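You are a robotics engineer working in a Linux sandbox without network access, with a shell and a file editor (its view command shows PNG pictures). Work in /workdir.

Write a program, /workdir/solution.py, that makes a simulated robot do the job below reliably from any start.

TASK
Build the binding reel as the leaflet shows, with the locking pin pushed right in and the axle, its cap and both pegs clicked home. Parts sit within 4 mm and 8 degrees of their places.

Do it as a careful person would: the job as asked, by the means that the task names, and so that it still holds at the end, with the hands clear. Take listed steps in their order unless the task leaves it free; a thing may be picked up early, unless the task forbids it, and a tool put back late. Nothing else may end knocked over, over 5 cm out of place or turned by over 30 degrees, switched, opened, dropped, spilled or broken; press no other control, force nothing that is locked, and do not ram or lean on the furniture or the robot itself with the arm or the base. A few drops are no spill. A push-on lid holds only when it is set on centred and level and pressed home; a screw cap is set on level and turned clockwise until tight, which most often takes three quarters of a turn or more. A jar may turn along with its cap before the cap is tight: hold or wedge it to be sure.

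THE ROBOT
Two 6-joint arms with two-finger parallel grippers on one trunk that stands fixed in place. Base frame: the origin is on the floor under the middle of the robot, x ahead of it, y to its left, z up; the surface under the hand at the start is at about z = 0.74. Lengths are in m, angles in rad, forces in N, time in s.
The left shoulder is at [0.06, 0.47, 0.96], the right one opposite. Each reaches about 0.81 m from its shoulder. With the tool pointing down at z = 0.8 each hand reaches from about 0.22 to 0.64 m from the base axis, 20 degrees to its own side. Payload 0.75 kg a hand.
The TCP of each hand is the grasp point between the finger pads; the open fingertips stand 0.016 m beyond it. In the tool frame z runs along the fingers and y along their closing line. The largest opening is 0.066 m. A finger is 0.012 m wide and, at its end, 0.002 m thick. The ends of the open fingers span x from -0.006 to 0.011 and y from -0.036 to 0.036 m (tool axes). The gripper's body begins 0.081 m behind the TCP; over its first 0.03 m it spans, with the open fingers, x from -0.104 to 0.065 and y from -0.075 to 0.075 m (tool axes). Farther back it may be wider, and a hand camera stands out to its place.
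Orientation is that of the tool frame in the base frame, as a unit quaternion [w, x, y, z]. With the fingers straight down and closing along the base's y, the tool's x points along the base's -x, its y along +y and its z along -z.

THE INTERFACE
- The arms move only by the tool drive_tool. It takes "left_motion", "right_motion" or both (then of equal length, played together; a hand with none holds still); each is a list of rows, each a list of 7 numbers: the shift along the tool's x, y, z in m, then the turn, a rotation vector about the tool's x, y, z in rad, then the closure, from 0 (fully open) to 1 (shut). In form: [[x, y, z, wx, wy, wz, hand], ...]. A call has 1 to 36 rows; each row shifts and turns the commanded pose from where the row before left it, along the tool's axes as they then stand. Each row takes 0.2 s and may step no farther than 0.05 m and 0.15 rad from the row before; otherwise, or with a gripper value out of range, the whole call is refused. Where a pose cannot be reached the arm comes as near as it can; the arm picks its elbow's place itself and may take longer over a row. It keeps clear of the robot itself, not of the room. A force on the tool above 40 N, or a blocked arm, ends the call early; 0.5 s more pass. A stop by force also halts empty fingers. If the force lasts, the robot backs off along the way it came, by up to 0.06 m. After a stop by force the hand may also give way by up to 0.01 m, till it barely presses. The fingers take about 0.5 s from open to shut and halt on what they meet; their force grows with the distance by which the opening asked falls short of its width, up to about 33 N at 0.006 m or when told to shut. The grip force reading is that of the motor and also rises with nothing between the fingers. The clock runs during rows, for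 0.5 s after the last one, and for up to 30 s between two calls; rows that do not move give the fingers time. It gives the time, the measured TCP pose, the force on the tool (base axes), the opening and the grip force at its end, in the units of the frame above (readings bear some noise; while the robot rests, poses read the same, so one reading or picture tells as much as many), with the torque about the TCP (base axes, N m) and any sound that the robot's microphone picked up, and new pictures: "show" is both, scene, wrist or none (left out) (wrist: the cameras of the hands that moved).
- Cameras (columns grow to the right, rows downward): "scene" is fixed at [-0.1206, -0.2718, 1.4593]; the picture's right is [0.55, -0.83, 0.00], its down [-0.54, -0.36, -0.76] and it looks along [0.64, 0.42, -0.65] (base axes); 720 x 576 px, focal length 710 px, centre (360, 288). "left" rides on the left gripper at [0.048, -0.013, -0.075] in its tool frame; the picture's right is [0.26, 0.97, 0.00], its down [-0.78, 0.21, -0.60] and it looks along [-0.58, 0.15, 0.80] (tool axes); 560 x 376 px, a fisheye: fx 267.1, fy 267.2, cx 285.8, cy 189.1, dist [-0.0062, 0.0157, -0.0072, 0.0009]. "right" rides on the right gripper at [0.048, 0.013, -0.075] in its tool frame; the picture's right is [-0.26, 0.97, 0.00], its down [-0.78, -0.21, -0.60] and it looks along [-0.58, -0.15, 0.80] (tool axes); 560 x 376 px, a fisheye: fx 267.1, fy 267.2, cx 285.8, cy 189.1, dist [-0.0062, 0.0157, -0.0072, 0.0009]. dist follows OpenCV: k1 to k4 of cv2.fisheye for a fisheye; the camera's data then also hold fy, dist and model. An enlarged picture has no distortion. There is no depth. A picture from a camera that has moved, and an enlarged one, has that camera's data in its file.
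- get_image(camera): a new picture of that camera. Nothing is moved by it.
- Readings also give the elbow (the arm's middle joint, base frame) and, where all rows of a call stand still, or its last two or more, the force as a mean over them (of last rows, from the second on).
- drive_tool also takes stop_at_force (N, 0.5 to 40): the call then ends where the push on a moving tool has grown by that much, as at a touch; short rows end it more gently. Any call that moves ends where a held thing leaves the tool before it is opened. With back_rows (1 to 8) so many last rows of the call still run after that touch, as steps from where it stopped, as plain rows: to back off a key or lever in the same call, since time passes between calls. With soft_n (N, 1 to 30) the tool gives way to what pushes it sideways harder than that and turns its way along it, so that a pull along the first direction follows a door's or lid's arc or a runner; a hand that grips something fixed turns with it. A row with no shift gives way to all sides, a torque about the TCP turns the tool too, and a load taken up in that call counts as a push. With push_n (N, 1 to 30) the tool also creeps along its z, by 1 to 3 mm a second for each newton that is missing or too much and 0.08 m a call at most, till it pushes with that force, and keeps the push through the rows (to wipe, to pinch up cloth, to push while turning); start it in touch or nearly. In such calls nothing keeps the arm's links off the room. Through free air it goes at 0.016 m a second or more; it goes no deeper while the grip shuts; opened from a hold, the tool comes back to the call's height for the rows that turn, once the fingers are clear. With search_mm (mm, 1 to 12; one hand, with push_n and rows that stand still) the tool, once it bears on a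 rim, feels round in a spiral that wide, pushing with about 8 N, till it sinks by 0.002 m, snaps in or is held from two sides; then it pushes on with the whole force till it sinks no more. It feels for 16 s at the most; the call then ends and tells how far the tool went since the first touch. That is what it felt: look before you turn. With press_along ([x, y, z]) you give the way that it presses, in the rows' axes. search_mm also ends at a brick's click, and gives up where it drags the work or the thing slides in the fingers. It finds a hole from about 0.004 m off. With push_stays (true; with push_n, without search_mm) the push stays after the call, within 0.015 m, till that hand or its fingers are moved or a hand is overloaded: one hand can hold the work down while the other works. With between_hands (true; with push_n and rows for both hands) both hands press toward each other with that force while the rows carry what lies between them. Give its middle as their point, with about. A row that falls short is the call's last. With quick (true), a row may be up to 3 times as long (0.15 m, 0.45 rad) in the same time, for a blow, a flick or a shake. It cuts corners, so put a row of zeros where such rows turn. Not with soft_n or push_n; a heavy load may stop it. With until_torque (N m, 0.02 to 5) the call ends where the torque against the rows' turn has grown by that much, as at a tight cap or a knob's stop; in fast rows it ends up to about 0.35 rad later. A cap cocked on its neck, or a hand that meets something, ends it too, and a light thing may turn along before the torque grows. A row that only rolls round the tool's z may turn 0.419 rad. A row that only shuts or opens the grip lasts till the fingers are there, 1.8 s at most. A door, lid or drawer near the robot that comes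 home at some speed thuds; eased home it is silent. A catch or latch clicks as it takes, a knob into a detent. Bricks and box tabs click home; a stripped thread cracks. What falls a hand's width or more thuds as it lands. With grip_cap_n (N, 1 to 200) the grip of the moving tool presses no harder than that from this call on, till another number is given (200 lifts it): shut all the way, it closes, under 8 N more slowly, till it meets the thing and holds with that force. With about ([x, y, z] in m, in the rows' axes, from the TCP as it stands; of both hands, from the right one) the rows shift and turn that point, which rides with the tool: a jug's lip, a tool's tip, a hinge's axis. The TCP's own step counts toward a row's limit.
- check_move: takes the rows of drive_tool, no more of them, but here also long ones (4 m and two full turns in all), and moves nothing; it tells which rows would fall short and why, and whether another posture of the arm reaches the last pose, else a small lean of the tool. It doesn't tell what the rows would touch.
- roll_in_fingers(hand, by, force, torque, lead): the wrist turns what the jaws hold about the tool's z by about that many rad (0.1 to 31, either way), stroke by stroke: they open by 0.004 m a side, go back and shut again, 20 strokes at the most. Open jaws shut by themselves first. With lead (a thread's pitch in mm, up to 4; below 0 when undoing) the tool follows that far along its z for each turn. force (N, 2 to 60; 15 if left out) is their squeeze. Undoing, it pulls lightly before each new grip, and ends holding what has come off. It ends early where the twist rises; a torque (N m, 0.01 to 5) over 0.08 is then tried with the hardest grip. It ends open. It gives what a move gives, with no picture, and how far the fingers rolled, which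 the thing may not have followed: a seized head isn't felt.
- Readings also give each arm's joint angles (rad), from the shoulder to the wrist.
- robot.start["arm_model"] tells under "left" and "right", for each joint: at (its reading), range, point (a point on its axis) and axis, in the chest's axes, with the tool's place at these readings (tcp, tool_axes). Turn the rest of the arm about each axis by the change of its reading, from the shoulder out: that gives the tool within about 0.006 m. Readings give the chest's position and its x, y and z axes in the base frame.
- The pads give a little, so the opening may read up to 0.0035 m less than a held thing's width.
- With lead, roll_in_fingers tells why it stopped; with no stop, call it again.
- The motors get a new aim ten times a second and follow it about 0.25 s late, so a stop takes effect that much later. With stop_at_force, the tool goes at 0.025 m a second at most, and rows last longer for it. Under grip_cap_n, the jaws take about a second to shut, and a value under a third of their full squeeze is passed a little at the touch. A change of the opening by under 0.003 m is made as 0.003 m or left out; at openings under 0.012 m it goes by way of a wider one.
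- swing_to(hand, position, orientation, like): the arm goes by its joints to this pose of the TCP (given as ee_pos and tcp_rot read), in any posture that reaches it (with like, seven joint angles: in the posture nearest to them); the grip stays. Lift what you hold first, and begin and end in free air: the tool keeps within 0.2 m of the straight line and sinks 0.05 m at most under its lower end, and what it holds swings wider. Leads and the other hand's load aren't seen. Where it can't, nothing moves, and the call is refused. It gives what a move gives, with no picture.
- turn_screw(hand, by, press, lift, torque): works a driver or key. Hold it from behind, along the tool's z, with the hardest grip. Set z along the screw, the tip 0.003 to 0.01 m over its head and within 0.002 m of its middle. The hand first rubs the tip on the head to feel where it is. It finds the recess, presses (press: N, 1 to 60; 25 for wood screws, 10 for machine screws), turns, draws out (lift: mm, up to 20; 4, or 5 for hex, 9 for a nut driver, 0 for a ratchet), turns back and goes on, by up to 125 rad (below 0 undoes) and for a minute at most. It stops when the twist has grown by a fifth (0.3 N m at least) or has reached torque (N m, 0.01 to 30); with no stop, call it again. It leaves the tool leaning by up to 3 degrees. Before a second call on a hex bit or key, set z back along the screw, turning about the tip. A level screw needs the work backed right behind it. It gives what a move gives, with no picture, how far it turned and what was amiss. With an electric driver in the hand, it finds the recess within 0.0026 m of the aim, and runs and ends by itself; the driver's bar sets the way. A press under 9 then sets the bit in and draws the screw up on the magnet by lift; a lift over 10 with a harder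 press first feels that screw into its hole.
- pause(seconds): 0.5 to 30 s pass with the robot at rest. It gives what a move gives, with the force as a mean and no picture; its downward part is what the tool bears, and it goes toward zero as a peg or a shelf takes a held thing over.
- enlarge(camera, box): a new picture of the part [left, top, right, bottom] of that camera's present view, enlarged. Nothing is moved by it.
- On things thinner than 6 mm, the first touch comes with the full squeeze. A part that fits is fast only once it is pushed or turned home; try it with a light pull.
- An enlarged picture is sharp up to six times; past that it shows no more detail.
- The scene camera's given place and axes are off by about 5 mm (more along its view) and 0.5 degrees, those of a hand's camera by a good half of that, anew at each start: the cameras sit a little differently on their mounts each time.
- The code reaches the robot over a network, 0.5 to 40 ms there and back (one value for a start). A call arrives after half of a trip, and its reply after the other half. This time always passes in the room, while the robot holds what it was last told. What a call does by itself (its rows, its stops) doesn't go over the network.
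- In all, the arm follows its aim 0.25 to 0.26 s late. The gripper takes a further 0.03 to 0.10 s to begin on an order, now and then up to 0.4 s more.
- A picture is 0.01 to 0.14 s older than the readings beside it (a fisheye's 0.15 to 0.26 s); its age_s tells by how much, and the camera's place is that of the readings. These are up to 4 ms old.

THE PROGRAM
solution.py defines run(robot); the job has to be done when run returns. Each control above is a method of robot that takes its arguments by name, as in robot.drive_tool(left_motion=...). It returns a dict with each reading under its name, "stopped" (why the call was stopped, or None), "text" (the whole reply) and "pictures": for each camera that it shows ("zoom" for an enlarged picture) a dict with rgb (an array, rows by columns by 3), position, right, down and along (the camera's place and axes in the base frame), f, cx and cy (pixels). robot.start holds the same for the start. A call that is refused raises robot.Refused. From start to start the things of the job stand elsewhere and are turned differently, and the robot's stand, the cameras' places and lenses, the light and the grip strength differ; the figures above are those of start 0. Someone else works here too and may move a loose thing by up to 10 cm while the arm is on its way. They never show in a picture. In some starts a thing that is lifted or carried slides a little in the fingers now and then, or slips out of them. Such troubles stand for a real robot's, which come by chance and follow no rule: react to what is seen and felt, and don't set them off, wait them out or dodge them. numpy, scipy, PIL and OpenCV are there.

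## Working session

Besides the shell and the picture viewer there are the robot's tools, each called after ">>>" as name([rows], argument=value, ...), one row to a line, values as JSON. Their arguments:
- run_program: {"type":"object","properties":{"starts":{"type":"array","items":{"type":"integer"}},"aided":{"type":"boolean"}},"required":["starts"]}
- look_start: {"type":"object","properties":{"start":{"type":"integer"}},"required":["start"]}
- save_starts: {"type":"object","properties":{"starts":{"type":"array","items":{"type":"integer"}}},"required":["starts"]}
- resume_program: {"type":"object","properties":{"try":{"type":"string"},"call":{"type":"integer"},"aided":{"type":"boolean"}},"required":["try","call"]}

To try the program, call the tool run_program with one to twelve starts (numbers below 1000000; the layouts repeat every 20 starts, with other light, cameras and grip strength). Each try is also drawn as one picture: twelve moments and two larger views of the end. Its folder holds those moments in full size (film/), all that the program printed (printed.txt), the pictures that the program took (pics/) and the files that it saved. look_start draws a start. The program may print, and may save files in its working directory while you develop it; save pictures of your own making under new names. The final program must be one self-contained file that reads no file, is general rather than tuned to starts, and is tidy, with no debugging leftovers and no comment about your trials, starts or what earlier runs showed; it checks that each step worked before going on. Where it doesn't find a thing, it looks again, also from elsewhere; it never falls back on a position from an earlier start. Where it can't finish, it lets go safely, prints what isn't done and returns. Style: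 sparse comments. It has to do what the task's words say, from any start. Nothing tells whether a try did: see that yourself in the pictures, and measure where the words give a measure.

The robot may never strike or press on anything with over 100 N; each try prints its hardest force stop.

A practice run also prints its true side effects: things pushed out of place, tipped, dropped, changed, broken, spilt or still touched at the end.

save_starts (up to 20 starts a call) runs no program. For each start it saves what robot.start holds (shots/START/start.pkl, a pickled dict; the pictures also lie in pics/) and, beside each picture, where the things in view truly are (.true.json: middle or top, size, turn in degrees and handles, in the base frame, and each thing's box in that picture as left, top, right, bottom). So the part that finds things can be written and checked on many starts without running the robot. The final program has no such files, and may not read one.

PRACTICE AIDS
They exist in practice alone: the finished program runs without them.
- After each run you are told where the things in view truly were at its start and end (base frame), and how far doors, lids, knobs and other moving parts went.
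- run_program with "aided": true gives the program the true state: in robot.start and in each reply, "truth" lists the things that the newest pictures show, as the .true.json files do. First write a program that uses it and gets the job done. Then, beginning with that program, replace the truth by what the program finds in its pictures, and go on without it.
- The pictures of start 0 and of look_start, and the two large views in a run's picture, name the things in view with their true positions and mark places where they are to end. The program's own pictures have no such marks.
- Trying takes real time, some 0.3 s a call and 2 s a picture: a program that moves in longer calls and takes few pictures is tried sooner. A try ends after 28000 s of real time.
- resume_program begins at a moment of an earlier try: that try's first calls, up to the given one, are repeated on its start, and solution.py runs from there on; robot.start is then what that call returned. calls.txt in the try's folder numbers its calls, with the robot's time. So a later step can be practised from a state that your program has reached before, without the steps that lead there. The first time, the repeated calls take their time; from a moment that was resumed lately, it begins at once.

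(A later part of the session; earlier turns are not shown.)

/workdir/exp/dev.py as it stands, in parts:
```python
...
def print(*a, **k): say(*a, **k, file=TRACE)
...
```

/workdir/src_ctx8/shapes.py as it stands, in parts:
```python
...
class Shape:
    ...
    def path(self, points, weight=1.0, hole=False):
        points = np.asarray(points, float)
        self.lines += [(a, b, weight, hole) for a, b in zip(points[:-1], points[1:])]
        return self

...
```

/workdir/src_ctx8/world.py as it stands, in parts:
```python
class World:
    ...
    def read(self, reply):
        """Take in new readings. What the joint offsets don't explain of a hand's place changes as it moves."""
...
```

>>> run_program(starts=[61,63,66,68,70,75], aided=true)

```text
start 61: the program ran to its end; ended at 806 s after 451 calls; force stops 1, the hardest at 40 N; side effects: none; picture: runs/041_start61/film.png
truly, at the start (base frame, m): reel base middle [0.451, 0.174, 0.766], turned 27.0 degrees; reel post middle [0.538, 0.56, 0.808], turned -99.0 degrees; locking pin middle [0.392, 0.573, 0.757], turned -93.0 degrees; spacer middle [0.383, -0.095, 0.761], turned -170.0 degrees; plain disc middle [0.53, -0.084, 0.803], turned -173.0 degrees; binding roll middle [0.522, -0.151, 0.786], turned -170.0 degrees; crank disc middle [0.512, -0.231, 0.803], turned 83.0 degrees; guide bar middle [0.468, 0.491, 0.754], turned -17.0 degrees; reel axle middle [0.403, 0.469, 0.765], turned -94.0 degrees; axle cap middle [0.373, -0.177, 0.762], turned 86.0 degrees; guide peg middle [0.548, 0.469, 0.776], turned -93.0 degrees; guide peg middle [0.545, 0.409, 0.776], turned -93.0 degrees; green parts tray middle [0.446, -0.155, 0.755], turned -97.0 degrees
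truly, at the end (base frame, m): reel base middle [0.408, 0.094, 0.766], turned 173.0 degrees; reel post middle [0.628, 0.423, 0.752], turned -87.0 degrees; locking pin middle [0.391, 0.573, 0.757], turned -93.0 degrees; spacer middle [0.383, -0.095, 0.761], turned -170.0 degrees; plain disc middle [0.53, -0.084, 0.803], turned -173.0 degrees; binding roll middle [0.522, -0.151, 0.786], turned -170.0 degrees; crank disc middle [0.512, -0.231, 0.803], turned 83.0 degrees; guide bar middle [0.44, 0.152, 0.798], turned -7.0 degrees; reel axle middle [0.402, 0.469, 0.765], turned -93.0 degrees; axle cap middle [0.373, -0.177, 0.762], turned 86.0 degrees; guide peg middle [0.466, 0.149, 0.778], turned 124.0 degrees; guide peg middle [0.414, 0.156, 0.778], turned 102.0 degrees; red parts tray middle [0.448, 0.495, 0.754], turned -93.0 degrees
drops ['spacer', 'first peg', 'bar', 'post', 'plain disc', 'roll']
GAVE UP post the post lies where the fingers can't take it
failed ['post', 'pin', 'axle', 'spacer', 'plain disc', 'roll', 'crank disc', 'cap']
Trying again: the post lies where the fingers can't take it.
 Trying again: the post lies where the fingers can't take it.
 Trying again: injected drop.
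 Trying again: injected drop.
 END

start 63: the program ran to its end; ended at 915 s after 602 calls; force stops 0; side effects: br crank is still touched; picture: runs/041_start63/film.png
truly, at the start (base frame, m): reel base middle [0.545, 0.229, 0.766], turned 104.0 degrees; reel post middle [0.577, 0.607, 0.808], turned -101.0 degrees; locking pin middle [0.431, 0.625, 0.757], turned -95.0 degrees; spacer middle [0.412, -0.056, 0.761], turned -163.0 degrees; plain disc middle [0.557, -0.028, 0.803], turned -166.0 degrees; binding roll middle [0.557, -0.095, 0.786], turned -163.0 degrees; crank disc middle [0.556, -0.176, 0.803], turned 90.0 degrees; guide bar middle [0.511, 0.492, 0.754], turned -95.0 degrees; reel axle middle [0.439, 0.521, 0.765], turned -96.0 degrees; axle cap middle [0.411, -0.138, 0.762], turned 93.0 degrees; guide peg middle [0.584, 0.516, 0.776], turned -95.0 degrees; green parts tray middle [0.482, -0.108, 0.755], turned -90.0 degrees
truly, at the end (base frame, m): reel base middle [0.443, 0.128, 0.766], turned 176.0 degrees; reel post middle [0.52, 0.101, 0.822], turned -5.0 degrees; locking pin middle [0.521, 0.11, 0.778], turned 177.0 degrees; spacer middle [0.493, 0.102, 0.861], turned 84.0 degrees; plain disc middle [0.48, 0.103, 0.861], turned 87.0 degrees; binding roll middle [0.441, 0.106, 0.86], turned 86.0 degrees; crank disc middle [0.547, -0.148, 0.808], turned 40.0 degrees; guide bar middle [0.511, 0.492, 0.754], turned -95.0 degrees; reel axle middle [0.471, 0.104, 0.861], turned -105.0 degrees; axle cap middle [0.411, -0.138, 0.762], turned 178.0 degrees; guide peg middle [0.584, 0.516, 0.776], turned -95.0 degrees; guide peg middle [0.578, 0.456, 0.776], turned -95.0 degrees; green parts tray middle [0.482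, -0.108, 0.755], turned -90.0 degrees; red parts tray middle [0.486, 0.545, 0.754], turned -95.0 degrees
drops ['first peg', 'axle', 'crank disc', 'spacer', 'second peg', 'cap']
FAILED ValueError: matmul: Input operand 1 does not have enough dimensions (has 0, gufunc core with signature (n?,k),(k,m?)->(n?,m?) requires 1)

start 66: the program ran to its end; ended at 645 s after 366 calls; force stops 0; side effects: none; picture: runs/041_start66/film.png
truly, at the start (base frame, m): reel base middle [0.478, 0.187, 0.766], turned 119.0 degrees; reel post middle [0.529, 0.56, 0.808], turned -95.0 degrees; locking pin middle [0.382, 0.565, 0.757], turned -90.0 degrees; spacer middle [0.368, -0.096, 0.761], turned -158.0 degrees; plain disc middle [0.51, -0.056, 0.803], turned -161.0 degrees; binding roll middle [0.515, -0.123, 0.786], turned -158.0 degrees; crank disc middle [0.521, -0.204, 0.803], turned 95.0 degrees; guide bar middle [0.441, 0.494, 0.754], turned -104.0 degrees; reel axle middle [0.399, 0.462, 0.765], turned -91.0 degrees; axle cap middle [0.374, -0.178, 0.762], turned 98.0 degrees; guide peg middle [0.544, 0.47, 0.776], turned -90.0 degrees; guide peg middle [0.544, 0.41, 0.776], turned -90.0 degrees; green parts tray middle [0.442, -0.143, 0.755], turned -86.0 degrees
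truly, at the end (base frame, m): reel base middle [0.413, 0.105, 0.766], turned 171.0 degrees; reel post middle [0.62, 0.354, 0.752], turned -93.0 degrees; locking pin middle [0.382, 0.565, 0.757], turned -90.0 degrees; spacer middle [0.368, -0.096, 0.761], turned -158.0 degrees; plain disc middle [0.51, -0.056, 0.803], turned -161.0 degrees; binding roll middle [0.515, -0.123, 0.786], turned -158.0 degrees; crank disc middle [0.521, -0.204, 0.803], turned 95.0 degrees; guide bar middle [0.448, 0.162, 0.798], turned -9.0 degrees; reel axle middle [0.399, 0.462, 0.765], turned -89.0 degrees; axle cap middle [0.374, -0.178, 0.762], turned 98.0 degrees; guide peg middle [0.473, 0.158, 0.778], turned 131.0 degrees; guide peg middle [0.422, 0.166, 0.778], turned -96.0 degrees; red parts tray middle [0.444, 0.49, 0.754], turned -90.0 degrees
drops ['roll', 'first peg', 'crank disc', 'post', 'axle', 'pin']
GAVE UP post the post lies where the fingers can't take it
failed ['post', 'pin', 'axle', 'spacer', 'plain disc', 'roll', 'crank disc', 'cap']
Trying again: injected drop.
 Trying again: the post lies where the fingers can't take it.
 Trying again: the post lies where the fingers can't take it.
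 Trying again: injected drop.
 END

start 68: the program ran to its end; ended at 988 s after 463 calls; force stops 0; side effects: none; picture: runs/041_start68/film.png
truly, at the start (base frame, m): reel base middle [0.428, 0.116, 0.766], turned 142.0 degrees; reel post middle [0.524, 0.511, 0.808], turned -98.0 degrees; locking pin middle [0.377, 0.521, 0.757], turned -92.0 degrees; spacer middle [0.374, -0.138, 0.761], turned -163.0 degrees; plain disc middle [0.519, -0.109, 0.803], turned -166.0 degrees; binding roll middle [0.519, -0.176, 0.786], turned -163.0 degrees; crank disc middle [0.519, -0.257, 0.803], turned 90.0 degrees; guide bar middle [0.475, 0.457, 0.754], turned 20.0 degrees; reel axle middle [0.391, 0.417, 0.765], turned -93.0 degrees; axle cap middle [0.374, -0.22, 0.762], turned 93.0 degrees; guide peg middle [0.536, 0.42, 0.776], turned -92.0 degrees; guide peg middle [0.534, 0.36, 0.776], turned -92.0 degrees; green parts tray middle [0.444, -0.19, 0.755], turned -90.0 degrees; red parts tray middle [0.436, 0.444, 0.754], turned -92.0 degrees
truly, at the end (base frame, m): reel base middle [0.405, 0.109, 0.766], turned 179.0 degrees; reel post middle [0.666, 0.389, 0.76], turned 144.0 degrees; locking pin middle [0.376, 0.521, 0.757], turned -92.0 degrees; spacer middle [0.374, -0.138, 0.761], turned -163.0 degrees; plain disc middle [0.519, -0.109, 0.803], turned -166.0 degrees; binding roll middle [0.519, -0.176, 0.786], turned -163.0 degrees; crank disc middle [0.519, -0.257, 0.803], turned 90.0 degrees; guide bar middle [0.43, 0.171, 0.798], turned -1.0 degrees; reel axle middle [0.39, 0.418, 0.765], turned -92.0 degrees; axle cap middle [0.374, -0.22, 0.762], turned 93.0 degrees; guide peg middle [0.456, 0.171, 0.778], turned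 98.0 degrees; guide peg middle [0.404, 0.171, 0.778], turned 138.0 degrees; red parts tray middle [0.436, 0.444, 0.754], turned -92.0 degrees
drops ['first peg', 'roll', 'post', 'axle', 'pin', 'crank disc']
GAVE UP post the post is nowhere to be seen
failed ['post', 'pin', 'axle', 'spacer', 'plain disc', 'roll', 'crank disc', 'cap']
Trying again: injected drop.
 Trying again: injected drop.
 END

start 70: the program ran to its end; ended at 1735 s after 973 calls; force stops 0; side effects: none; picture: runs/041_start70/film.png
truly, at the start (base frame, m): reel base middle [0.426, 0.271, 0.766], turned -59.0 degrees; reel post middle [0.479, 0.66, 0.808], turned -96.0 degrees; locking pin middle [0.332, 0.665, 0.757], turned -90.0 degrees; spacer middle [0.32, 0.01, 0.761], turned -165.0 degrees; plain disc middle [0.466, 0.032, 0.803], turned -168.0 degrees; binding roll middle [0.463, -0.035, 0.786], turned -165.0 degrees; crank disc middle [0.459, -0.116, 0.803], turned 88.0 degrees; guide bar middle [0.407, 0.606, 0.754], turned -95.0 degrees; reel axle middle [0.349, 0.562, 0.765], turned -91.0 degrees; axle cap middle [0.316, -0.072, 0.762], turned 91.0 degrees; guide peg middle [0.494, 0.57, 0.776], turned -90.0 degrees; guide peg middle [0.494, 0.51, 0.776], turned -90.0 degrees; green parts tray middle [0.387, -0.046, 0.755], turned -93.0 degrees; binding reel leaflet middle [0.7, 0.282, 0.873], turned -89.0 degrees
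truly, at the end (base frame, m): reel base middle [0.337, 0.189, 0.766], turned -177.0 degrees; reel post middle [0.417, 0.171, 0.822], turned 3.0 degrees; locking pin middle [0.418, 0.18, 0.778], turned -177.0 degrees; plain disc middle [0.376, 0.169, 0.861], turned 12.0 degrees; binding roll middle [0.435, 0.005, 0.78], turned -86.0 degrees; crank disc middle [0.342, 0.167, 0.86], turned 92.0 degrees; guide bar middle [0.357, 0.252, 0.798], turned -176.0 degrees; reel axle middle [0.368, 0.169, 0.861], turned 90.0 degrees; axle cap middle [0.323, 0.166, 0.86], turned 89.0 degrees; guide peg middle [0.383, 0.253, 0.778], turned -115.0 degrees; guide peg middle [0.332, 0.25, 0.778], turned 86.0 degrees; red parts tray middle [0.39, 0.591, 0.754], turned -90.0 degrees
drops ['pin', 'second peg', 'roll', 'post', 'first peg', 'bar']
GAVE UP roll the roll is nowhere to be seen
failed ['roll']
Trying again: injected drop.
 Trying again: the left arm was stopped: stopped in row 22 (left hand): the held thing left the tool; the commanded pose is now the measured one.
 Trying again: injected drop.
 Trying again: injected drop.
 END

start 75: the program ran to its end; ended at 1856 s after 1117 calls; force stops 0; side effects: none; picture: runs/041_start75/film.png
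truly, at the start (base frame, m): reel base middle [0.477, 0.205, 0.766], turned -156.0 degrees; reel post middle [0.579, 0.61, 0.808], turned -96.0 degrees; locking pin middle [0.432, 0.615, 0.757], turned -90.0 degrees; spacer middle [0.416, -0.036, 0.761], turned -168.0 degrees; plain disc middle [0.563, -0.021, 0.803], turned -171.0 degrees; binding roll middle [0.557, -0.088, 0.786], turned -168.0 degrees; crank disc middle [0.549, -0.169, 0.803], turned 85.0 degrees; guide bar middle [0.509, 0.511, 0.754], turned -72.0 degrees; reel axle middle [0.449, 0.512, 0.765], turned -91.0 degrees; axle cap middle [0.408, -0.118, 0.762], turned 88.0 degrees; guide peg middle [0.594, 0.52, 0.776], turned -90.0 degrees; guide peg middle [0.594, 0.46, 0.776], turned -90.0 degrees; green parts tray middle [0.481, -0.095, 0.755], turned -95.0 degrees
truly, at the end (base frame, m): reel base middle [0.44, 0.141, 0.766], turned 175.0 degrees; reel post middle [0.516, 0.111, 0.822], turned -5.0 degrees; locking pin middle [0.518, 0.121, 0.778], turned -44.0 degrees; plain disc middle [0.477, 0.115, 0.861], turned 86.0 degrees; binding roll middle [0.441, 0.118, 0.86], turned 85.0 degrees; crank disc middle [0.488, 0.017, 0.774], turned -30.0 degrees; guide bar middle [0.47, 0.201, 0.798], turned -5.0 degrees; reel axle middle [0.467, 0.116, 0.861], turned -93.0 degrees; axle cap middle [0.408, -0.118, 0.762], turned 173.0 degrees; guide peg middle [0.495, 0.198, 0.778], turned 64.0 degrees; guide peg middle [0.444, 0.202, 0.778], turned -125.0 degrees; red parts tray middle [0.492, 0.54, 0.754], turned -90.0 degrees
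drops ['first peg', 'second peg', 'roll', 'pin', 'crank disc', 'axle']
GAVE UP crank disc the right arm was stopped: stopped in row 4 (right hand): the held thing left the tool; the commanded pose is now the measured one
GAVE UP cap the cap lies where the fingers can't take it
failed ['crank disc', 'cap']
Trying again: the cap lies where the fingers can't take it.
 Trying again: the cap lies where the fingers can't take it.
 Trying again: injected drop.
 Trying again: injected drop.
 END
```

```bash
cd /workdir; for r in runs/041_*; do echo "#### $r"; grep -E "^==|INJECTED|Trying|GAVE|^fetch|SEARCH|replan|thud|Error" $r/trace.txt | cut -c1-150 | awk '{printf "%s\n",$0}' | head -70; done 2>&1 | head -330
```

```text
#### runs/041_start61
SEARCH green tray (0.45, -0.1)
SEARCH red tray (0.45, 0.5)
SEARCH base (0.45, 0.2)
SEARCH bar [0.46 0.49 0.75]
== survey call 56 t 132.2 real 203 cpu 46
Trying again: the base didn't slide as expected.
SEARCH base [0.43 0.17 0.77]
== slid call 162 t 343.4 real 493 cpu 94
fetch post from red tray left 0.85 [ 0.26 -0.02 -0.97]
   #179 drive_tool ['heard: thud'] 
INJECTED route 10 [0.58 0.25 0.98]
Trying again: injected drop.
SEARCH post [0.59 0.25 0.96]
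Trying again: the post lies where the fingers can't take it.
Trying again: the post lies where the fingers can't take it.
== post call 197 t 416.6 real 606 cpu 120
GAVE UP post the post lies where the fingers can't take it
fetch first peg from red tray left 1.04 [ 0.17  0.39 -0.91]
INJECTED lift 2 [0.55 0.46 0.83]
Trying again: injected drop.
SEARCH first peg [0.55 0.44 0.82]
fetch first peg from None left 1.04 [ 0.28  0.3  -0.91]
== first peg call 300 t 572.0 real 860 cpu 159
fetch second peg from red tray left 1.04 [ 0.23  0.35 -0.91]
== second peg call 366 t 668.1 real 1034 cpu 173
fetch bar from None left 0.21 [ 0.38 -0.18 -0.91]
INJECTED lift 2 [0.45 0.5  0.81]
Trying again: injected drop.
SEARCH bar [0.47 0.49 0.8 ]
fetch bar from None left 0.19 [ 0.38 -0.17 -0.91]
== bar call 450 t 800.4 real 1244 cpu 205
== end call 451 t 806.2 real 1249 cpu 206
#### runs/041_start63
SEARCH green tray (0.45, -0.1)
SEARCH red tray (0.45, 0.5)
SEARCH base (0.45, 0.2)
SEARCH bar [0.49 0.54 0.75]
== survey call 60 t 147.0 real 224 cpu 46
== slid call 95 t 218.8 real 325 cpu 60
fetch post from red tray left 0.98 [ 0.42 -0.04 -0.91]
== post call 162 t 290.4 real 451 cpu 69
fetch pin from red tray left 0.28 [ 0.57 -0.06 -0.82]
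== pin call 241 t 383.4 real 605 cpu 80
fetch axle from red tray left 1.3 [ 0.  0. -1.]
   #261 drive_tool ['heard: thud'] 
INJECTED route 11 [0.48 0.24 0.99]
Trying again: injected drop.
SEARCH axle [0.49 0.24 0.98]
fetch axle from None left 0.87 [ 0.04  0.04 -1.  ]
== axle call 339 t 531.1 real 862 cpu 117
fetch spacer from green tray right 0.45 [ 0.01  0.64 -0.77]
INJECTED lift 2 [ 0.41 -0.06  0.82]
Trying again: injected drop.
SEARCH spacer [ 0.42 -0.09  0.8 ]
fetch spacer from None right 0.44 [-0.    0.64 -0.77]
== spacer call 422 t 662.0 real 1093 cpu 158
fetch plain disc from green tray right 0.62 [ 0.64 -0.01 -0.77]
== plain disc call 487 t 745.8 real 1248 cpu 178
fetch roll from green tray right 0.36 [ 0.5  -0.01 -0.87]
== roll call 548 t 813.8 real 1366 cpu 190
fetch crank disc from green tray right 0.51 [ 0.34 -0.   -0.94]
   #565 drive_tool ['heard: thud'] 
INJECTED route 3 [ 0.49 -0.12  1.1 ]
Trying again: injected drop.
SEARCH crank disc [ 0.51 -0.1   1.05]
fetch crank disc from None right 0.03 [ 0.16  0.27 -0.95]
== crank disc call 602 t 915.3 real 1517 cpu 220
ValueError: matmul: Input operand 1 does not have enough dimensions (has 0, gufunc core with signature (n?,k),(k,m?)->(n?,m?) requires 1)
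== end call 602 t 915.3 real 1517 cpu 220
#### runs/041_start66
SEARCH green tray (0.45, -0.1)
SEARCH red tray (0.45, 0.5)
SEARCH base (0.45, 0.2)
SEARCH bar [0.44 0.49 0.75]
== survey call 59 t 145.3 real 227 cpu 52
== slid call 81 t 188.0 real 289 cpu 62
fetch post from red tray left 1.03 [ 0.26 -0.   -0.97]
INJECTED route 13 [0.55 0.19 0.96]
Trying again: injected drop.
SEARCH post [0.55 0.19 0.95]
Trying again: the post lies where the fingers can't take it.
Trying again: the post lies where the fingers can't take it.
== post call 113 t 259.8 real 403 cpu 90
GAVE UP post the post lies where the fingers can't take it
fetch first peg from red tray left 1.04 [ 0.27  0.32 -0.91]
INJECTED route 2 [0.54 0.4  0.88]
Trying again: injected drop.
SEARCH first peg [0.55 0.41 0.86]
fetch first peg from None left 0.0 [ 0. -0. -1.]
fetch first peg from left right 0.05 [-0.21  0.97  0.09]
fetch first peg from right left 0.93 [-0.4  -0.91 -0.13]
== first peg call 244 t 474.1 real 774 cpu 141
fetch second peg from red tray left 1.04 [ 0.27  0.32 -0.91]
== second peg call 307 t 560.4 real 948 cpu 156
fetch bar from None left 0.37 [-0.1  -0.41 -0.91]
== bar call 363 t 629.9 real 1072 cpu 165
== end call 366 t 645.0 real 1091 cpu 166
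#### runs/041_start68
SEARCH green tray (0.45, -0.1)
SEARCH red tray (0.45, 0.5)
SEARCH base (0.45, 0.2)
SEARCH bar [0.44 0.44 0.75]
== survey call 75 t 187.9 real 299 cpu 73
== slid call 98 t 235.4 real 372 cpu 83
fetch post from red tray left 1.13 [ 0.26 -0.01 -0.97]
   #115 drive_tool ['heard: thud'] 
INJECTED route 3 [0.56 0.41 0.93]
Trying again: injected drop.
SEARCH post [0.56 0.41 0.92]
== post call 193 t 585.8 real 952 cpu 278
GAVE UP post the post is nowhere to be seen
fetch first peg from red tray left 1.04 [ 0.28  0.31 -0.91]
   #215 drive_tool ['heard: thud'] 
INJECTED route 14 [0.49 0.22 0.87]
Trying again: injected drop.
SEARCH first peg [0.49 0.22 0.86]
fetch first peg from None left 0.54 [-0.61  0.05 -0.79]
== first peg call 298 t 764.4 real 1233 cpu 318
fetch second peg from red tray left 1.04 [ 0.33  0.26 -0.91]
== second peg call 367 t 862.9 real 1403 cpu 333
fetch bar from None left 0.25 [ 0.58  0.24 -0.77]
== bar call 460 t 972.5 real 1600 cpu 351
== end call 463 t 988.0 real 1614 cpu 352
#### runs/041_start70
SEARCH green tray (0.45, -0.1)
SEARCH red tray (0.45, 0.5)
SEARCH base (0.45, 0.2)
SEARCH bar [0.39 0.59 0.75]
== survey call 56 t 136.7 real 200 cpu 44
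== slid call 135 t 295.4 real 419 cpu 77
fetch post from red tray left 1.29 [ 0.26 -0.   -0.97]
INJECTED lift 2 [0.47 0.66 0.87]
Trying again: injected drop.
SEARCH post [0.45 0.66 0.89]
fetch post from None left 0.94 [ 0.75  0.01 -0.66]
== post call 222 t 437.6 real 650 cpu 113
fetch pin from red tray left 0.32 [ 0.47 -0.   -0.88]
INJECTED route 8 [0.45 0.49 0.87]
Trying again: injected drop.
SEARCH pin [0.45 0.49 0.85]
fetch pin from None left 0.23 [ 0.33 -0.23 -0.92]
== pin call 324 t 577.5 real 877 cpu 141
fetch axle from red tray left 1.29 [-0.17 -0.   -0.98]
== axle call 379 t 663.6 real 1047 cpu 164
fetch spacer from green tray right 0.48 [ 0.02  0.34 -0.94]
== spacer call 438 t 734.7 real 1166 cpu 176
fetch plain disc from green tray left 0.81 [ 0.5  -0.02 -0.87]
== plain disc call 497 t 817.0 real 1307 cpu 191
fetch roll from green tray left 0.19 [ 0.64 -0.02 -0.77]
INJECTED route 1 [ 0.38 -0.02  0.89]
Trying again: injected drop.
SEARCH roll [ 0.41 -0.03  0.86]
== roll call 579 t 1063.8 real 1648 cpu 288
GAVE UP roll the roll is nowhere to be seen
fetch crank disc from green tray right 1.1 [ 0.17 -0.01 -0.98]
== crank disc call 642 t 1149.5 real 1772 cpu 298
fetch cap from green tray right 0.68 [-0.15  0.35 -0.93]
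== cap call 701 t 1266.8 real 2028 cpu 349
fetch first peg from red tray left 0.98 [-0.11  0.63 -0.77]
   #718 drive_tool ['heard: thud'] 
INJECTED route 13 [0.41 0.31 0.89]
Trying again: injected drop.
SEARCH first peg [0.41 0.31 0.88]
fetch first peg from None left 0.58 [-0.61  0.05 -0.79]
Trying again: the left arm was stopped: stopped in row 22 (left hand): the held thing left the tool; the commanded pose is now the measured one.
SEARCH first peg [0.38 0.25 0.82]
fetch first peg from None left 0.98 [ 0.09 -0.64 -0.76]
== first peg call 811 t 1468.0 real 2386 cpu 404
fetch second peg from red tray left 0.98 [-0.    0.64 -0.77]
INJECTED lift 2 [0.48 0.5  0.83]
Trying again: injected drop.
SEARCH second peg [0.49 0.48 0.81]
fetch second peg from None left 0.98 [ 0.01  0.64 -0.77]
== second peg call 902 t 1620.3 real 2668 cpu 446
fetch bar from None left 0.32 [ 0.04  0.42 -0.91]
INJECTED lift 2 [0.39 0.58 0.81]
Trying again: injected drop.
SEARCH bar [0.4  0.59 0.79]
fetch bar from None left 0.41 [ 0.06  0.54 -0.84]
== bar call 972 t 1728.8 real 2873 cpu 475
== end call 973 t 1734.5 real 2882 cpu 475
#### runs/041_start75
SEARCH green tray (0.45, -0.1)
SEARCH red tray (0.45, 0.5)
SEARCH base (0.45, 0.2)
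SEARCH bar [0.49 0.54 0.75]
== survey call 61 t 149.5 real 227 cpu 48
== slid call 84 t 194.3 real 286 cpu 56
fetch post from red tray left 1.02 [ 0.26 -0.   -0.97]
== post call 178 t 302.4 real 482 cpu 72
fetch pin from red tray left 0.26 [ 0.57 -0.   -0.82]
   #197 drive_tool ['heard: thud'] 
INJECTED route 6 [0.54 0.48 0.88]
Trying again: injected drop.
SEARCH pin [0.55 0.48 0.88]
fetch pin from None left 0.29 [ 0.15  0.01 -0.99]
== pin call 288 t 464.3 real 740 cpu 108
fetch axle from red tray left 1.3 [-0. -0. -1.]
   #303 drive_tool ['heard: thud'] 
INJECTED route 9 [0.49 0.29 0.98]
Trying again: injected drop.
SEARCH axle [0.5  0.3  0.98]
fetch axle from None left 0.93 [ 0.06  0.06 -1.  ]
== axle call 376 t 597.6 real 976 cpu 139
fetch spacer from green tray right 0.43 [ 0.04  0.34 -0.94]
== spacer call 438 t 672.0 real 1111 cpu 149
fetch plain disc from green tray right 0.53 [ 0.64 -0.07 -0.77]
== plain disc call 503 t 754.4 real 1260 cpu 167
fetch roll from green tray right 0.3 [ 0.64 -0.06 -0.77]
INJECTED route 13 [0.34 0.08 0.92]
Trying again: injected drop.
SEARCH roll [0.33 0.11 0.9 ]
fetch roll from None right 0.24 [-0.4   0.5  -0.77]
== roll call 605 t 906.5 real 1504 cpu 204
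fetch crank disc from green tray right 0.57 [ 0.34 -0.03 -0.94]
   #620 drive_tool ['heard: thud'] 
INJECTED route 4 [ 0.46 -0.09  1.12]
Trying again: injected drop.
SEARCH crank disc [ 0.49 -0.07  1.07]
fetch crank disc from None right 0.03 [ 0.02  0.56 -0.83]
Trying again: the right arm was stopped: stopped in row 3 (right hand): the held thing left the tool; the commanded pose is now the measured one.
SEARCH crank disc [ 0.46 -0.04  0.83]
fetch crank disc from None right 0.03 [-0.01  0.56 -0.83]
Trying again: the right arm was stopped: stopped in row 4 (right hand): the held thing left the tool; the commanded pose is now the measured one.
SEARCH crank disc [ 0.47 -0.02  0.78]
fetch crank disc from None right 0.03 [ 0.02  0.57 -0.82]
Trying again: the right arm was stopped: stopped in row 4 (right hand): the held thing left the tool; the commanded pose is now the measured one.
SEARCH crank disc [ 0.48 -0.02  0.81]
fetch crank disc from None right 0.03 [ 0.02  0.57 -0.82]
== crank disc call 740 t 1248.3 real 2002 cpu 351
GAVE UP crank disc the right arm was stopped: stopped in row 4 (right hand): the held thing left the tool; the commanded pose is now the measured one
Trying again: the cap lies where the fingers can't take it.
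Trying again: the cap lies where the fingers can't take it.
== cap call 754 t 1293.0 real 2072 cpu 375
GAVE UP cap the cap lies where the fingers can't take it
fetch first peg from red tray left 0.98 [ 0.49 -0.42 -0.77]
INJECTED route 2 [0.59 0.46 0.88]
Trying again: injected drop.
SEARCH first peg [0.6  0.45 0.87]
fetch first peg from None left 0.0 [ 0.01  0.   -1.  ]
fetch first peg from left right 0.05 [-0.21  0.97  0.09]
fetch first peg from right left 0.93 [ 0.65 -0.11 -0.75]
== first peg call 898 t 1518.4 real 2532 cpu 422
fetch second peg from red tray left 1.04 [ 0.32  0.27 -0.91]
INJECTED route 1 [0.58 0.42 0.87]
Trying again: injected drop.
SEARCH second peg [0.58 0.42 0.85]
fetch second peg from None left 0.05 [ 0.25  0.8  -0.54]
  replan
fetch second peg from None left 0.0 [ 0.04  0.33 -0.94]
fetch second peg from left right 0.05 [-0.23  0.97  0.08]
fetch second peg from right left 0.93 [ 0.65 -0.13 -0.75]
```

```bash
cd /workdir; cat tmp/v.py; ls runs/041_start61 runs/041_start61/film; python3 - <<'EOF'
import json,glob
for f in sorted(glob.glob('shots/*/pics/*scene*.true.json')+glob.glob('shots/*/*scene*.true.json'))[:20]:
    d=json.load(open(f)); d=d if isinstance(d,list) else d.get('things',d)
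    L=[t for t in d if 'leaflet' in t['name']]; T=[t for t in d if 'tray' in t['name']]
    print(f.split('/')[1],[(t['centre'],t.get('size'),t['yaw'],t.get('tilt')) for t in L],[t['centre'][:2] for t in T])
EOF
```

```text
# usage: v.py run size look[:pic] ...   overlays of the estimates after each look -> tmp/a.png
exec(open('/workdir/tmp/lib.py').read())
def mk(cls,d): o=cls.__new__(cls); o.__dict__.update(d); return o
def load_look(run,n,after=True):
    d=sorted(glob.glob(f'/workdir/runs/{run}*'))[0]+'/looks/%04d'%n
    cam,w,pics=pickle.load(open(d+'.pkl','rb'))
    if after and os.path.exists(d+'.after'): w=pickle.load(open(d+'.after','rb'))
    out=[]
    for p in pics:
        p=mk(Picture,p); p.rgb=(cv2.imdecode(p.rgb,1)[...,::-1] if p.rgb.dtype==np.uint8 else p.rgb).astype(np.float32); p.tone=np.log(p.rgb+25); out.append(p)
    return cam,mk(World,w),out
def shown(cam,W,pic,raw=False,hands=False):
    if raw: return np.clip(pic.rgb,0,255).astype(np.uint8)[...,::-1].copy()
    V=inv(W.pose(cam+' camera')); B={n:(s,V@T) for n,(s,T) in W.bodies().items()}
    return draw(pic,[v for n,v in B.items() if 'arm' not in n and (hands or n not in SIDE)],others=[v for n,v in B.items() if 'arm' in n or (n in SIDE and not hands)])
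if __name__=='__main__':
    run,size=sys.argv[1],int(sys.argv[2]); ims=[]
    for a in sys.argv[3:]:
        raw='r' in a; hands='h' in a; before='b' in a; a=a.strip('rhb'); n,_,i=a.partition(':')
        cam,W,pics=load_look(run,int(n),not before)
        for k in ([int(i)] if i else range(len(pics))):
            k=min(k,len(pics)-1); im=shown(cam,W,pics[k],raw,hands)
            if not raw and size<500:
                r=shown(cam,W,pics[k],True); m=cv2.dilate((im!=r).any(2).astype(np.uint8),np.ones((2,2)))>0
                g=(im[...,1]==255)&(im[...,0]==0); g=cv2.dilate(g.astype(np.uint8),np.ones((2,2)))>0
                r[m]=(255,0,255); r[g]=(0,255,0); im=r
            cv2.putText(im,f'{n} {cam}',(5,25),0,.8,(255,255,0),2); ims.append(im)
    mont(ims,1400//size,'/workdir/tmp/a.png',size)
runs/041_start61:
calls.txt
film
film.png
log.pkl
looks
pics
printed.txt
solution.py
trace.txt

runs/041_start61/film:
00_0s.png
01_34s.png
02_75s.png
03_120s.png
04_174s.png
05_266s.png
06_381s.png
07_538s.png
08_607s.png
09_659s.png
10_743s.png
11_806s.png
0 [] [[0.492, -0.13]]
1 [] [[0.446, -0.156]]
10 [([0.7, 0.282, 0.873], [0.42, 0.193, 0.265], -89.0, 0)] [[0.387, -0.046], [0.394, 0.59]]
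11 [] [[0.428, -0.085]]
12 [] [[0.488, -0.029], [0.494, 0.59]]
13 [([0.724, 0.313, 0.873], [0.42, 0.193, 0.265], -91.0, 0)] [[0.444, -0.034]]
14 [([0.759, 0.188, 0.873], [0.42, 0.193, 0.265], -92.0, 0)] [[0.446, -0.135]]
15 [] [[0.481, -0.095]]
16 [] [[0.444, 0.447], [0.43, -0.232]]
17 [] [[0.493, -0.133]]
18 [([0.726, 0.15, 0.873], [0.42, 0.193, 0.265], -90.0, 0)] [[0.44, -0.146]]
19 [] [[0.386, -0.118]]
2 [] [[0.437, -0.151]]
3 [] [[0.482, -0.108]]
4 [] [[0.486, -0.104]]
5 [] [[0.494, -0.19]]
6 [] [[0.442, -0.143]]
7 [] [[0.484, -0.134]]
8 [([0.76, 0.099, 0.873], [0.42, 0.193, 0.265], -76.0, 0)] [[0.444, -0.19], [0.436, 0.444]]
9 [([0.748, 0.219, 0.873], [0.42, 0.193, 0.265], -81.0, 0)] [[0.441, -0.042]]
```

View /workdir/runs/041_start68/film.png

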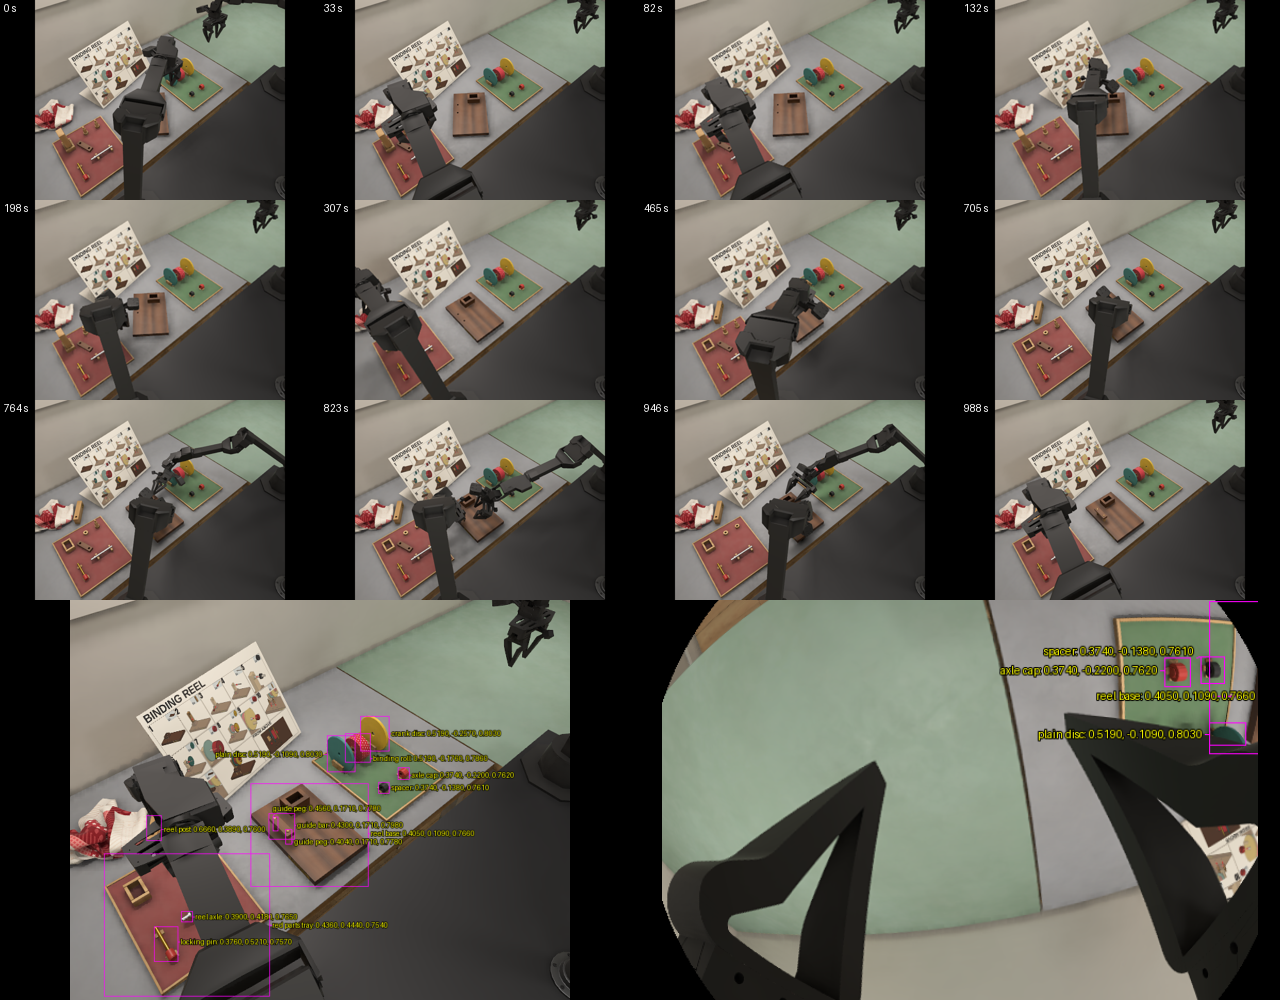

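```bash
cd /workdir; sed -n '/== roll/,/== crank disc/p' runs/041_start75/trace.txt | cut -c1-230 | head -90; grep -A25 Traceback runs/041_start63/trace.txt | cut -c1-200
```

```text
== roll call 605 t 906.5 real 1504 cpu 204
fetch crank disc from green tray right 0.57 [ 0.34 -0.03 -0.94]
 #611 r: green tray 0.77/0.55/309 0.5mm 0.4d; crank disc 0.88/0.83/657 1.3mm 0.1d
  trim 0.7462955973615537
  gap 0.0072 off [ 0.5   0.05 -0.26  0.06 -0.03  0.22]
 #618 r: crank disc 0.88/0.77/546 0.7mm 0.5d
  in hand [ 0.97 -0.33 -0.37 -0.    0.41 -0.12]
place crank disc 0.48 [ 0.07  0.76 -0.65]
   #620 drive_tool ['heard: thud'] 
INJECTED route 4 [ 0.46 -0.09  1.12]
Trying again: injected drop.
SEARCH crank disc [ 0.49 -0.07  1.07]
 #626 find s crank disc False true [0.468, 0.011, 0.773] 9
 #631 find r crank disc True 0.95/0.94/158 [465.  15. 748.] 0.93/0.92/171 [465.  14. 749.] 0.94/0.94/182 [465.  10. 774.] true [0.468, 0.011, 0.773] 9
 #635 r: base 0.96/0.94/69 0.4mm 0.2d; red tray -; green tray 0.55/0.40/201 1.2mm 0.2d; green tray 0.60/0.49/220 1.3mm 0.2d; green tray 0.59/0.48/218 1.4mm 0.2d
 #638 find r crank disc True 0.95/0.91/725 [463.   9. 773.] 0.94/0.90/741 [463.   9. 773.] 0.94/0.90/700 [463.   9. 773.] true [0.468, 0.011, 0.773] 9
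fetch crank disc from None right 0.03 [ 0.02  0.56 -0.83]
 #643 r: crank disc 0.87/0.81/611 0.3mm 0.4d
  trim 0.27601474224769057
  gap 0.0479 off [ 3.06  0.14  0.01 -0.15  0.42 -0.61]
   #648 drive_tool ['stopped in row 3 (right hand): the held thing left the tool; the commanded pose is now the measured one'] stopped in row 3 (right hand): the held thing left the tool; the commanded pose is now the measured one
Trying again: the right arm was stopped: stopped in row 3 (right hand): the held thing left the tool; the commanded pose is now the measured one.
SEARCH crank disc [ 0.46 -0.04  0.83]
 #654 find s crank disc False true [0.471, 0.013, 0.773] 9
 #658 find r crank disc True 0.82/0.67/126 [466.  16. 752.] 0.83/0.68/127 [466.  16. 752.] 0.82/0.68/139 [467.  13. 777.] true [0.471, 0.013, 0.773] 9
 #661 r: base 0.98/0.95/71 0.2mm 0.1d; red tray -; green tray 0.59/0.50/220 0.6mm 0.3d; green tray 0.57/0.48/224 1.0mm 0.2d
 #664 find r crank disc True 0.95/0.91/706 [467.  15. 748.] 0.95/0.91/707 [467.  11. 773.] 0.94/0.91/751 [467.  11. 773.] true [0.471, 0.013, 0.773] 9
fetch crank disc from None right 0.03 [-0.01  0.56 -0.83]
 #669 r: crank disc 0.89/0.82/592 0.5mm 0.4d
  trim 0.5270624944782141
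  gap 0.0486 off [ 3.03  0.84  0.21 -0.1   0.18 -0.99]
   #680 drive_tool ['stopped in row 4 (right hand): the held thing left the tool; the commanded pose is now the measured one'] stopped in row 4 (right hand): the held thing left the tool; the commanded pose is now the measured one
Trying again: the right arm was stopped: stopped in row 4 (right hand): the held thing left the tool; the commanded pose is now the measured one.
SEARCH crank disc [ 0.47 -0.02  0.78]
 #686 find s crank disc False true [0.477, 0.015, 0.773] 9
 #690 find r crank disc True 0.83/0.71/143 [474.  18. 749.] 0.81/0.67/140 [473.  18. 750.] 0.81/0.68/140 [473.  18. 751.] true [0.477, 0.015, 0.773] 9
 #693 r: base 0.97/0.93/62 0.3mm 0.1d; red tray -; green tray 0.60/0.52/226 1.1mm 0.1d; green tray 0.58/0.38/226 1.4mm 0.1d
 #696 find r crank disc True 0.94/0.90/670 [473.  13. 773.] 0.94/0.90/715 [473.  13. 773.] 0.93/0.90/716 [473.  13. 773.] true [0.477, 0.015, 0.773] 9
fetch crank disc from None right 0.03 [ 0.02  0.57 -0.82]
 #701 r: crank disc 0.79/0.74/555 0.5mm 0.4d
  trim 0.5767070227196979
  gap 0.0483 off [ 2.77 -0.12 -0.27 -0.16 -0.04 -1.18]
   #714 drive_tool ['stopped in row 4 (right hand): the held thing left the tool; the commanded pose is now the measured one'] stopped in row 4 (right hand): the held thing left the tool; the commanded pose is now the measured one
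Trying again: the right arm was stopped: stopped in row 4 (right hand): the held thing left the tool; the commanded pose is now the measured one.
SEARCH crank disc [ 0.48 -0.02  0.81]
 #720 find s crank disc False true [0.483, 0.017, 0.774] 9
 #724 find r crank disc True 0.86/0.76/142 [479.  19. 750.] 0.88/0.76/124 [479.  13. 770.] 0.83/0.72/138 [479.  19. 749.] true [0.483, 0.017, 0.774] 9
 #727 r: base 0.98/0.95/60 0.4mm 0.1d; red tray -; green tray 0.61/0.55/229 0.4mm 0.2d; green tray 0.64/0.58/239 0.5mm 0.2d
 #730 find r crank disc True 0.95/0.92/699 [478.  15. 774.] 0.95/0.93/699 [479.  19. 748.] 0.94/0.92/742 [478.  15. 774.] true [0.483, 0.017, 0.774] 9
fetch crank disc from None right 0.03 [ 0.02  0.57 -0.82]
 #735 r: crank disc 0.81/0.76/564 0.4mm 0.4d
  trim 0.43498384765786835
  gap 0.0479 off [ 2.3  -0.25 -0.36 -0.03  0.22 -0.81]
   #740 drive_tool ['stopped in row 4 (right hand): the held thing left the tool; the commanded pose is now the measured one'] stopped in row 4 (right hand): the held thing left the tool; the commanded pose is now the measured one
  TRUE crank disc age 0 [-69.92  97.34 -88.  ] tilt 9 base [0.44, 0.141, 0.766] 175.0
== crank disc call 740 t 1248.3 real 2002 cpu 351
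Traceback (most recent call last):
  File "solution.py", line 2289, in run
    _run(robot)
    ~~~~^^^^^^^
  File "solution.py", line 2337, in _run
    job.mount(name)
    ~~~~~~~~~^^^^^^
  File "solution.py", line 2265, in mount
    try: _mount(self, name)
         ~~~~~~^^^^^^^^^^^^
  File "solution.py", line 2128, in mount
    if self.next_step(name, count, pushes):
       ~~~~~~~~~~~~~~^^^^^^^^^^^^^^^^^^^^^
  File "solution.py", line 2098, in next_step
    print("place", name, round(score, 2), (world.pose("base") @ place @ inv(world.local[name]))[:3, 2])
                                           ~~~~~~~~~~~~~~~~~~~^~~~~~~
ValueError: matmul: Input operand 1 does not have enough dimensions (has 0, gufunc core with signature (n?,k),(k,m?)->(n?,m?) requires 1)

== end call 602 t 915.3 real 1517 cpu 220
```

```bash
cd /workdir; for r in runs/03[5-9]* runs/04*; do python3 - "$r" <<'EOF'
import sys,re,os,pickle
r=sys.argv[1]
if not os.path.exists(r+'/trace.txt'): sys.exit()
L=open(r+'/trace.txt').read().split('\n'); cur=None; since=0
for i,l in enumerate(L):
    if l.startswith('fetch'): cur=l; j=i
    if 'left the tool' in l and l.strip().startswith('#'):
        nxt=[x for x in L[i+1:i+4]]
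        real=any(x.startswith('Trying') for x in nxt[:2])
        print(r[5:],cur[:32],'| +%d lines'%(i-j),'REAL' if real else 'false',re.findall(r'#\d+|row \d+',l)[:2],'thud' in l,[x[:60] for x in nxt if x.startswith('SEARCH')])
EOF
done
```

```text
037_start21 fetch cap from left right 0.0 [  | +8 lines REAL ['#812', 'row 20'] True ['SEARCH cap [0.37 0.05 1.01]']
037_start27 fetch cap from right left 0.0 [  | +8 lines REAL ['#903', 'row 16'] True ['SEARCH cap [0.37 0.11 0.98]']
038_start21 fetch second peg from red tray l | +7 lines REAL ['#962', 'row 32'] False ['SEARCH second peg [0.43 0.19 0.83]']
038_start30 fetch pin from red tray left 0.2 | +4 lines REAL ['#192', 'row 7'] False ['SEARCH pin [0.3  0.67 0.81]']
038_start31 fetch second peg from red tray l | +7 lines REAL ['#719', 'row 17'] True ['SEARCH second peg [0.43 0.27 0.89]']
040_start41 fetch axle from red tray left 1. | +7 lines REAL ['#317', 'row 21'] True ['SEARCH axle [0.39 0.07 0.86]']
040_start44 fetch axle from red tray left 1. | +4 lines REAL ['#313', 'row 5'] False ['SEARCH axle [0.45 0.51 0.81]']
040_start46 fetch crank disc from green tray | +4 lines REAL ['#470', 'row 6'] False ['SEARCH crank disc [ 0.51 -0.2   0.85]']
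040_start52 fetch axle from red tray left 1. | +7 lines REAL ['#268', 'row 12'] False ['SEARCH axle [0.42 0.42 0.8 ]']
041_start70 fetch first peg from None left 0 | +7 lines REAL ['#746', 'row 22'] False ['SEARCH first peg [0.38 0.25 0.82]']
041_start75 fetch crank disc from None right | +4 lines REAL ['#648', 'row 3'] False ['SEARCH crank disc [ 0.46 -0.04  0.83]']
041_start75 fetch crank disc from None right | +4 lines REAL ['#680', 'row 4'] False ['SEARCH crank disc [ 0.47 -0.02  0.78]']
041_start75 fetch crank disc from None right | +4 lines REAL ['#714', 'row 4'] False ['SEARCH crank disc [ 0.48 -0.02  0.81]']
041_start75 fetch crank disc from None right | +4 lines false ['#740', 'row 4'] False []
```

```bash
cd /workdir; sed -n '/== plain disc/,/== roll/p' runs/041_start70/trace.txt | cut -c1-200 | head -40; rm -f tmp/a.png; ls runs/041_start70/looks | tr '\n' ' ' | grep -o '05[0-9][0-9].pkl' | tr '\n' ' '
```

```text
== plain disc call 497 t 817.0 real 1307 cpu 191
fetch roll from green tray left 0.19 [ 0.64 -0.02 -0.77]
 #504 l: green tray 0.61/0.45/142 1.7mm 0.5d; green tray 0.59/0.38/141 2.1mm 0.4d; roll 0.63/0.30/251 1.4mm 0.4d; roll 0.62/0.31/248 1.5mm 0.4d
  trim 0.8284443905345628
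  gap 0.0312 off [-0.82  0.4   0.47 -0.58  0.94  0.47]
 #511 l: roll 0.65/0.42/263 0.9mm 0.2d; roll 0.64/0.42/264 0.9mm 0.3d
  in hand [ 0.46  0.22 -0.15 -0.05 -0.01 -1.19]
place roll 0.3 [ 0.03 -0.66 -0.75]
INJECTED route 1 [ 0.38 -0.02  0.89]
Trying again: injected drop.
SEARCH roll [ 0.41 -0.03  0.86]
 #520 find s roll False true [0.435, 0.005, 0.78] 28
 #524 find r roll True 0.64/0.41/56 [425.   4. 768.] true [0.435, 0.005, 0.78] 28
 #527 r: base -; red tray -; green tray 0.56/0.37/133 1.5mm 0.4d; green tray 0.57/0.44/134 1.9mm 0.5d; green tray 0.56/0.42/135 2.2mm 0.6d
 #530 find r roll False true [0.435, 0.005, 0.78] 28
 #533 r: base 0.97/0.94/93 2.4mm 0.4d; red tray -; green tray 0.65/0.42/160 0.9mm 0.2d; green tray 0.62/0.41/154 1.3mm 0.1d
 #536 find r roll False true [0.435, 0.005, 0.78] 28
 #539 find r roll True 0.75/0.33/69 [423.   3. 774.] true [0.435, 0.005, 0.78] 28
 #542 find r roll True 0.60/0.41/34 [424.   3. 764.] true [0.435, 0.005, 0.78] 28
 #545 find r roll False true [0.435, 0.005, 0.78] 28
 #549 find r roll False true [0.435, 0.005, 0.78] 28
 #552 find r roll False true [0.435, 0.005, 0.78] 28
 #557 find l roll True 0.55/0.31/42 [426.  13. 786.] 0.53/0.31/38 [427.  -1. 770.] 0.51/0.26/40 [426.  12. 785.] true [0.435, 0.005, 0.78] 28
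 #560 find r roll False true [0.435, 0.005, 0.78] 28
 #564 find l roll False true [0.435, 0.005, 0.78] 28
 #567 find r roll False true [0.435, 0.005, 0.78] 28
 #570 find l roll False true [0.435, 0.005, 0.78] 28
 #573 find l roll False true [0.435, 0.005, 0.78] 28
 #576 find l roll False true [0.435, 0.005, 0.78] 28
 #579 find l roll False true [0.435, 0.005, 0.78] 28
  TRUE roll age 0 [-66.54 166.88 -82.  ] tilt 28 base [0.337, 0.189, 0.766] -177.0
== roll call 579 t 1063.8 real 1648 cpu 288
0504.pkl 0511.pkl 0520.pkl 0524.pkl 0527.pkl 0530.pkl 0533.pkl 0536.pkl 0539.pkl 0542.pkl 0545.pkl 0549.pkl 0552.pkl 0557.pkl 0560.pkl 0564.pkl 0567.pkl 0570.pkl 0573.pkl 0576.pkl 0579.pkl 0591.pkl 
```

```bash
cd /workdir; rm -f tmp/a.png; python3 tmp/v.py 041_start70 460 524:0r 530:1r 536:1r 539:0r 557:0r 511:1; cp tmp/a.png tmp/b.png; rm tmp/a.png; python3 tmp/v.py 041_start75 460 638:1 643:0h 643:1h 664:1r 735:1h 631:0r
```

```text
(no output)
```

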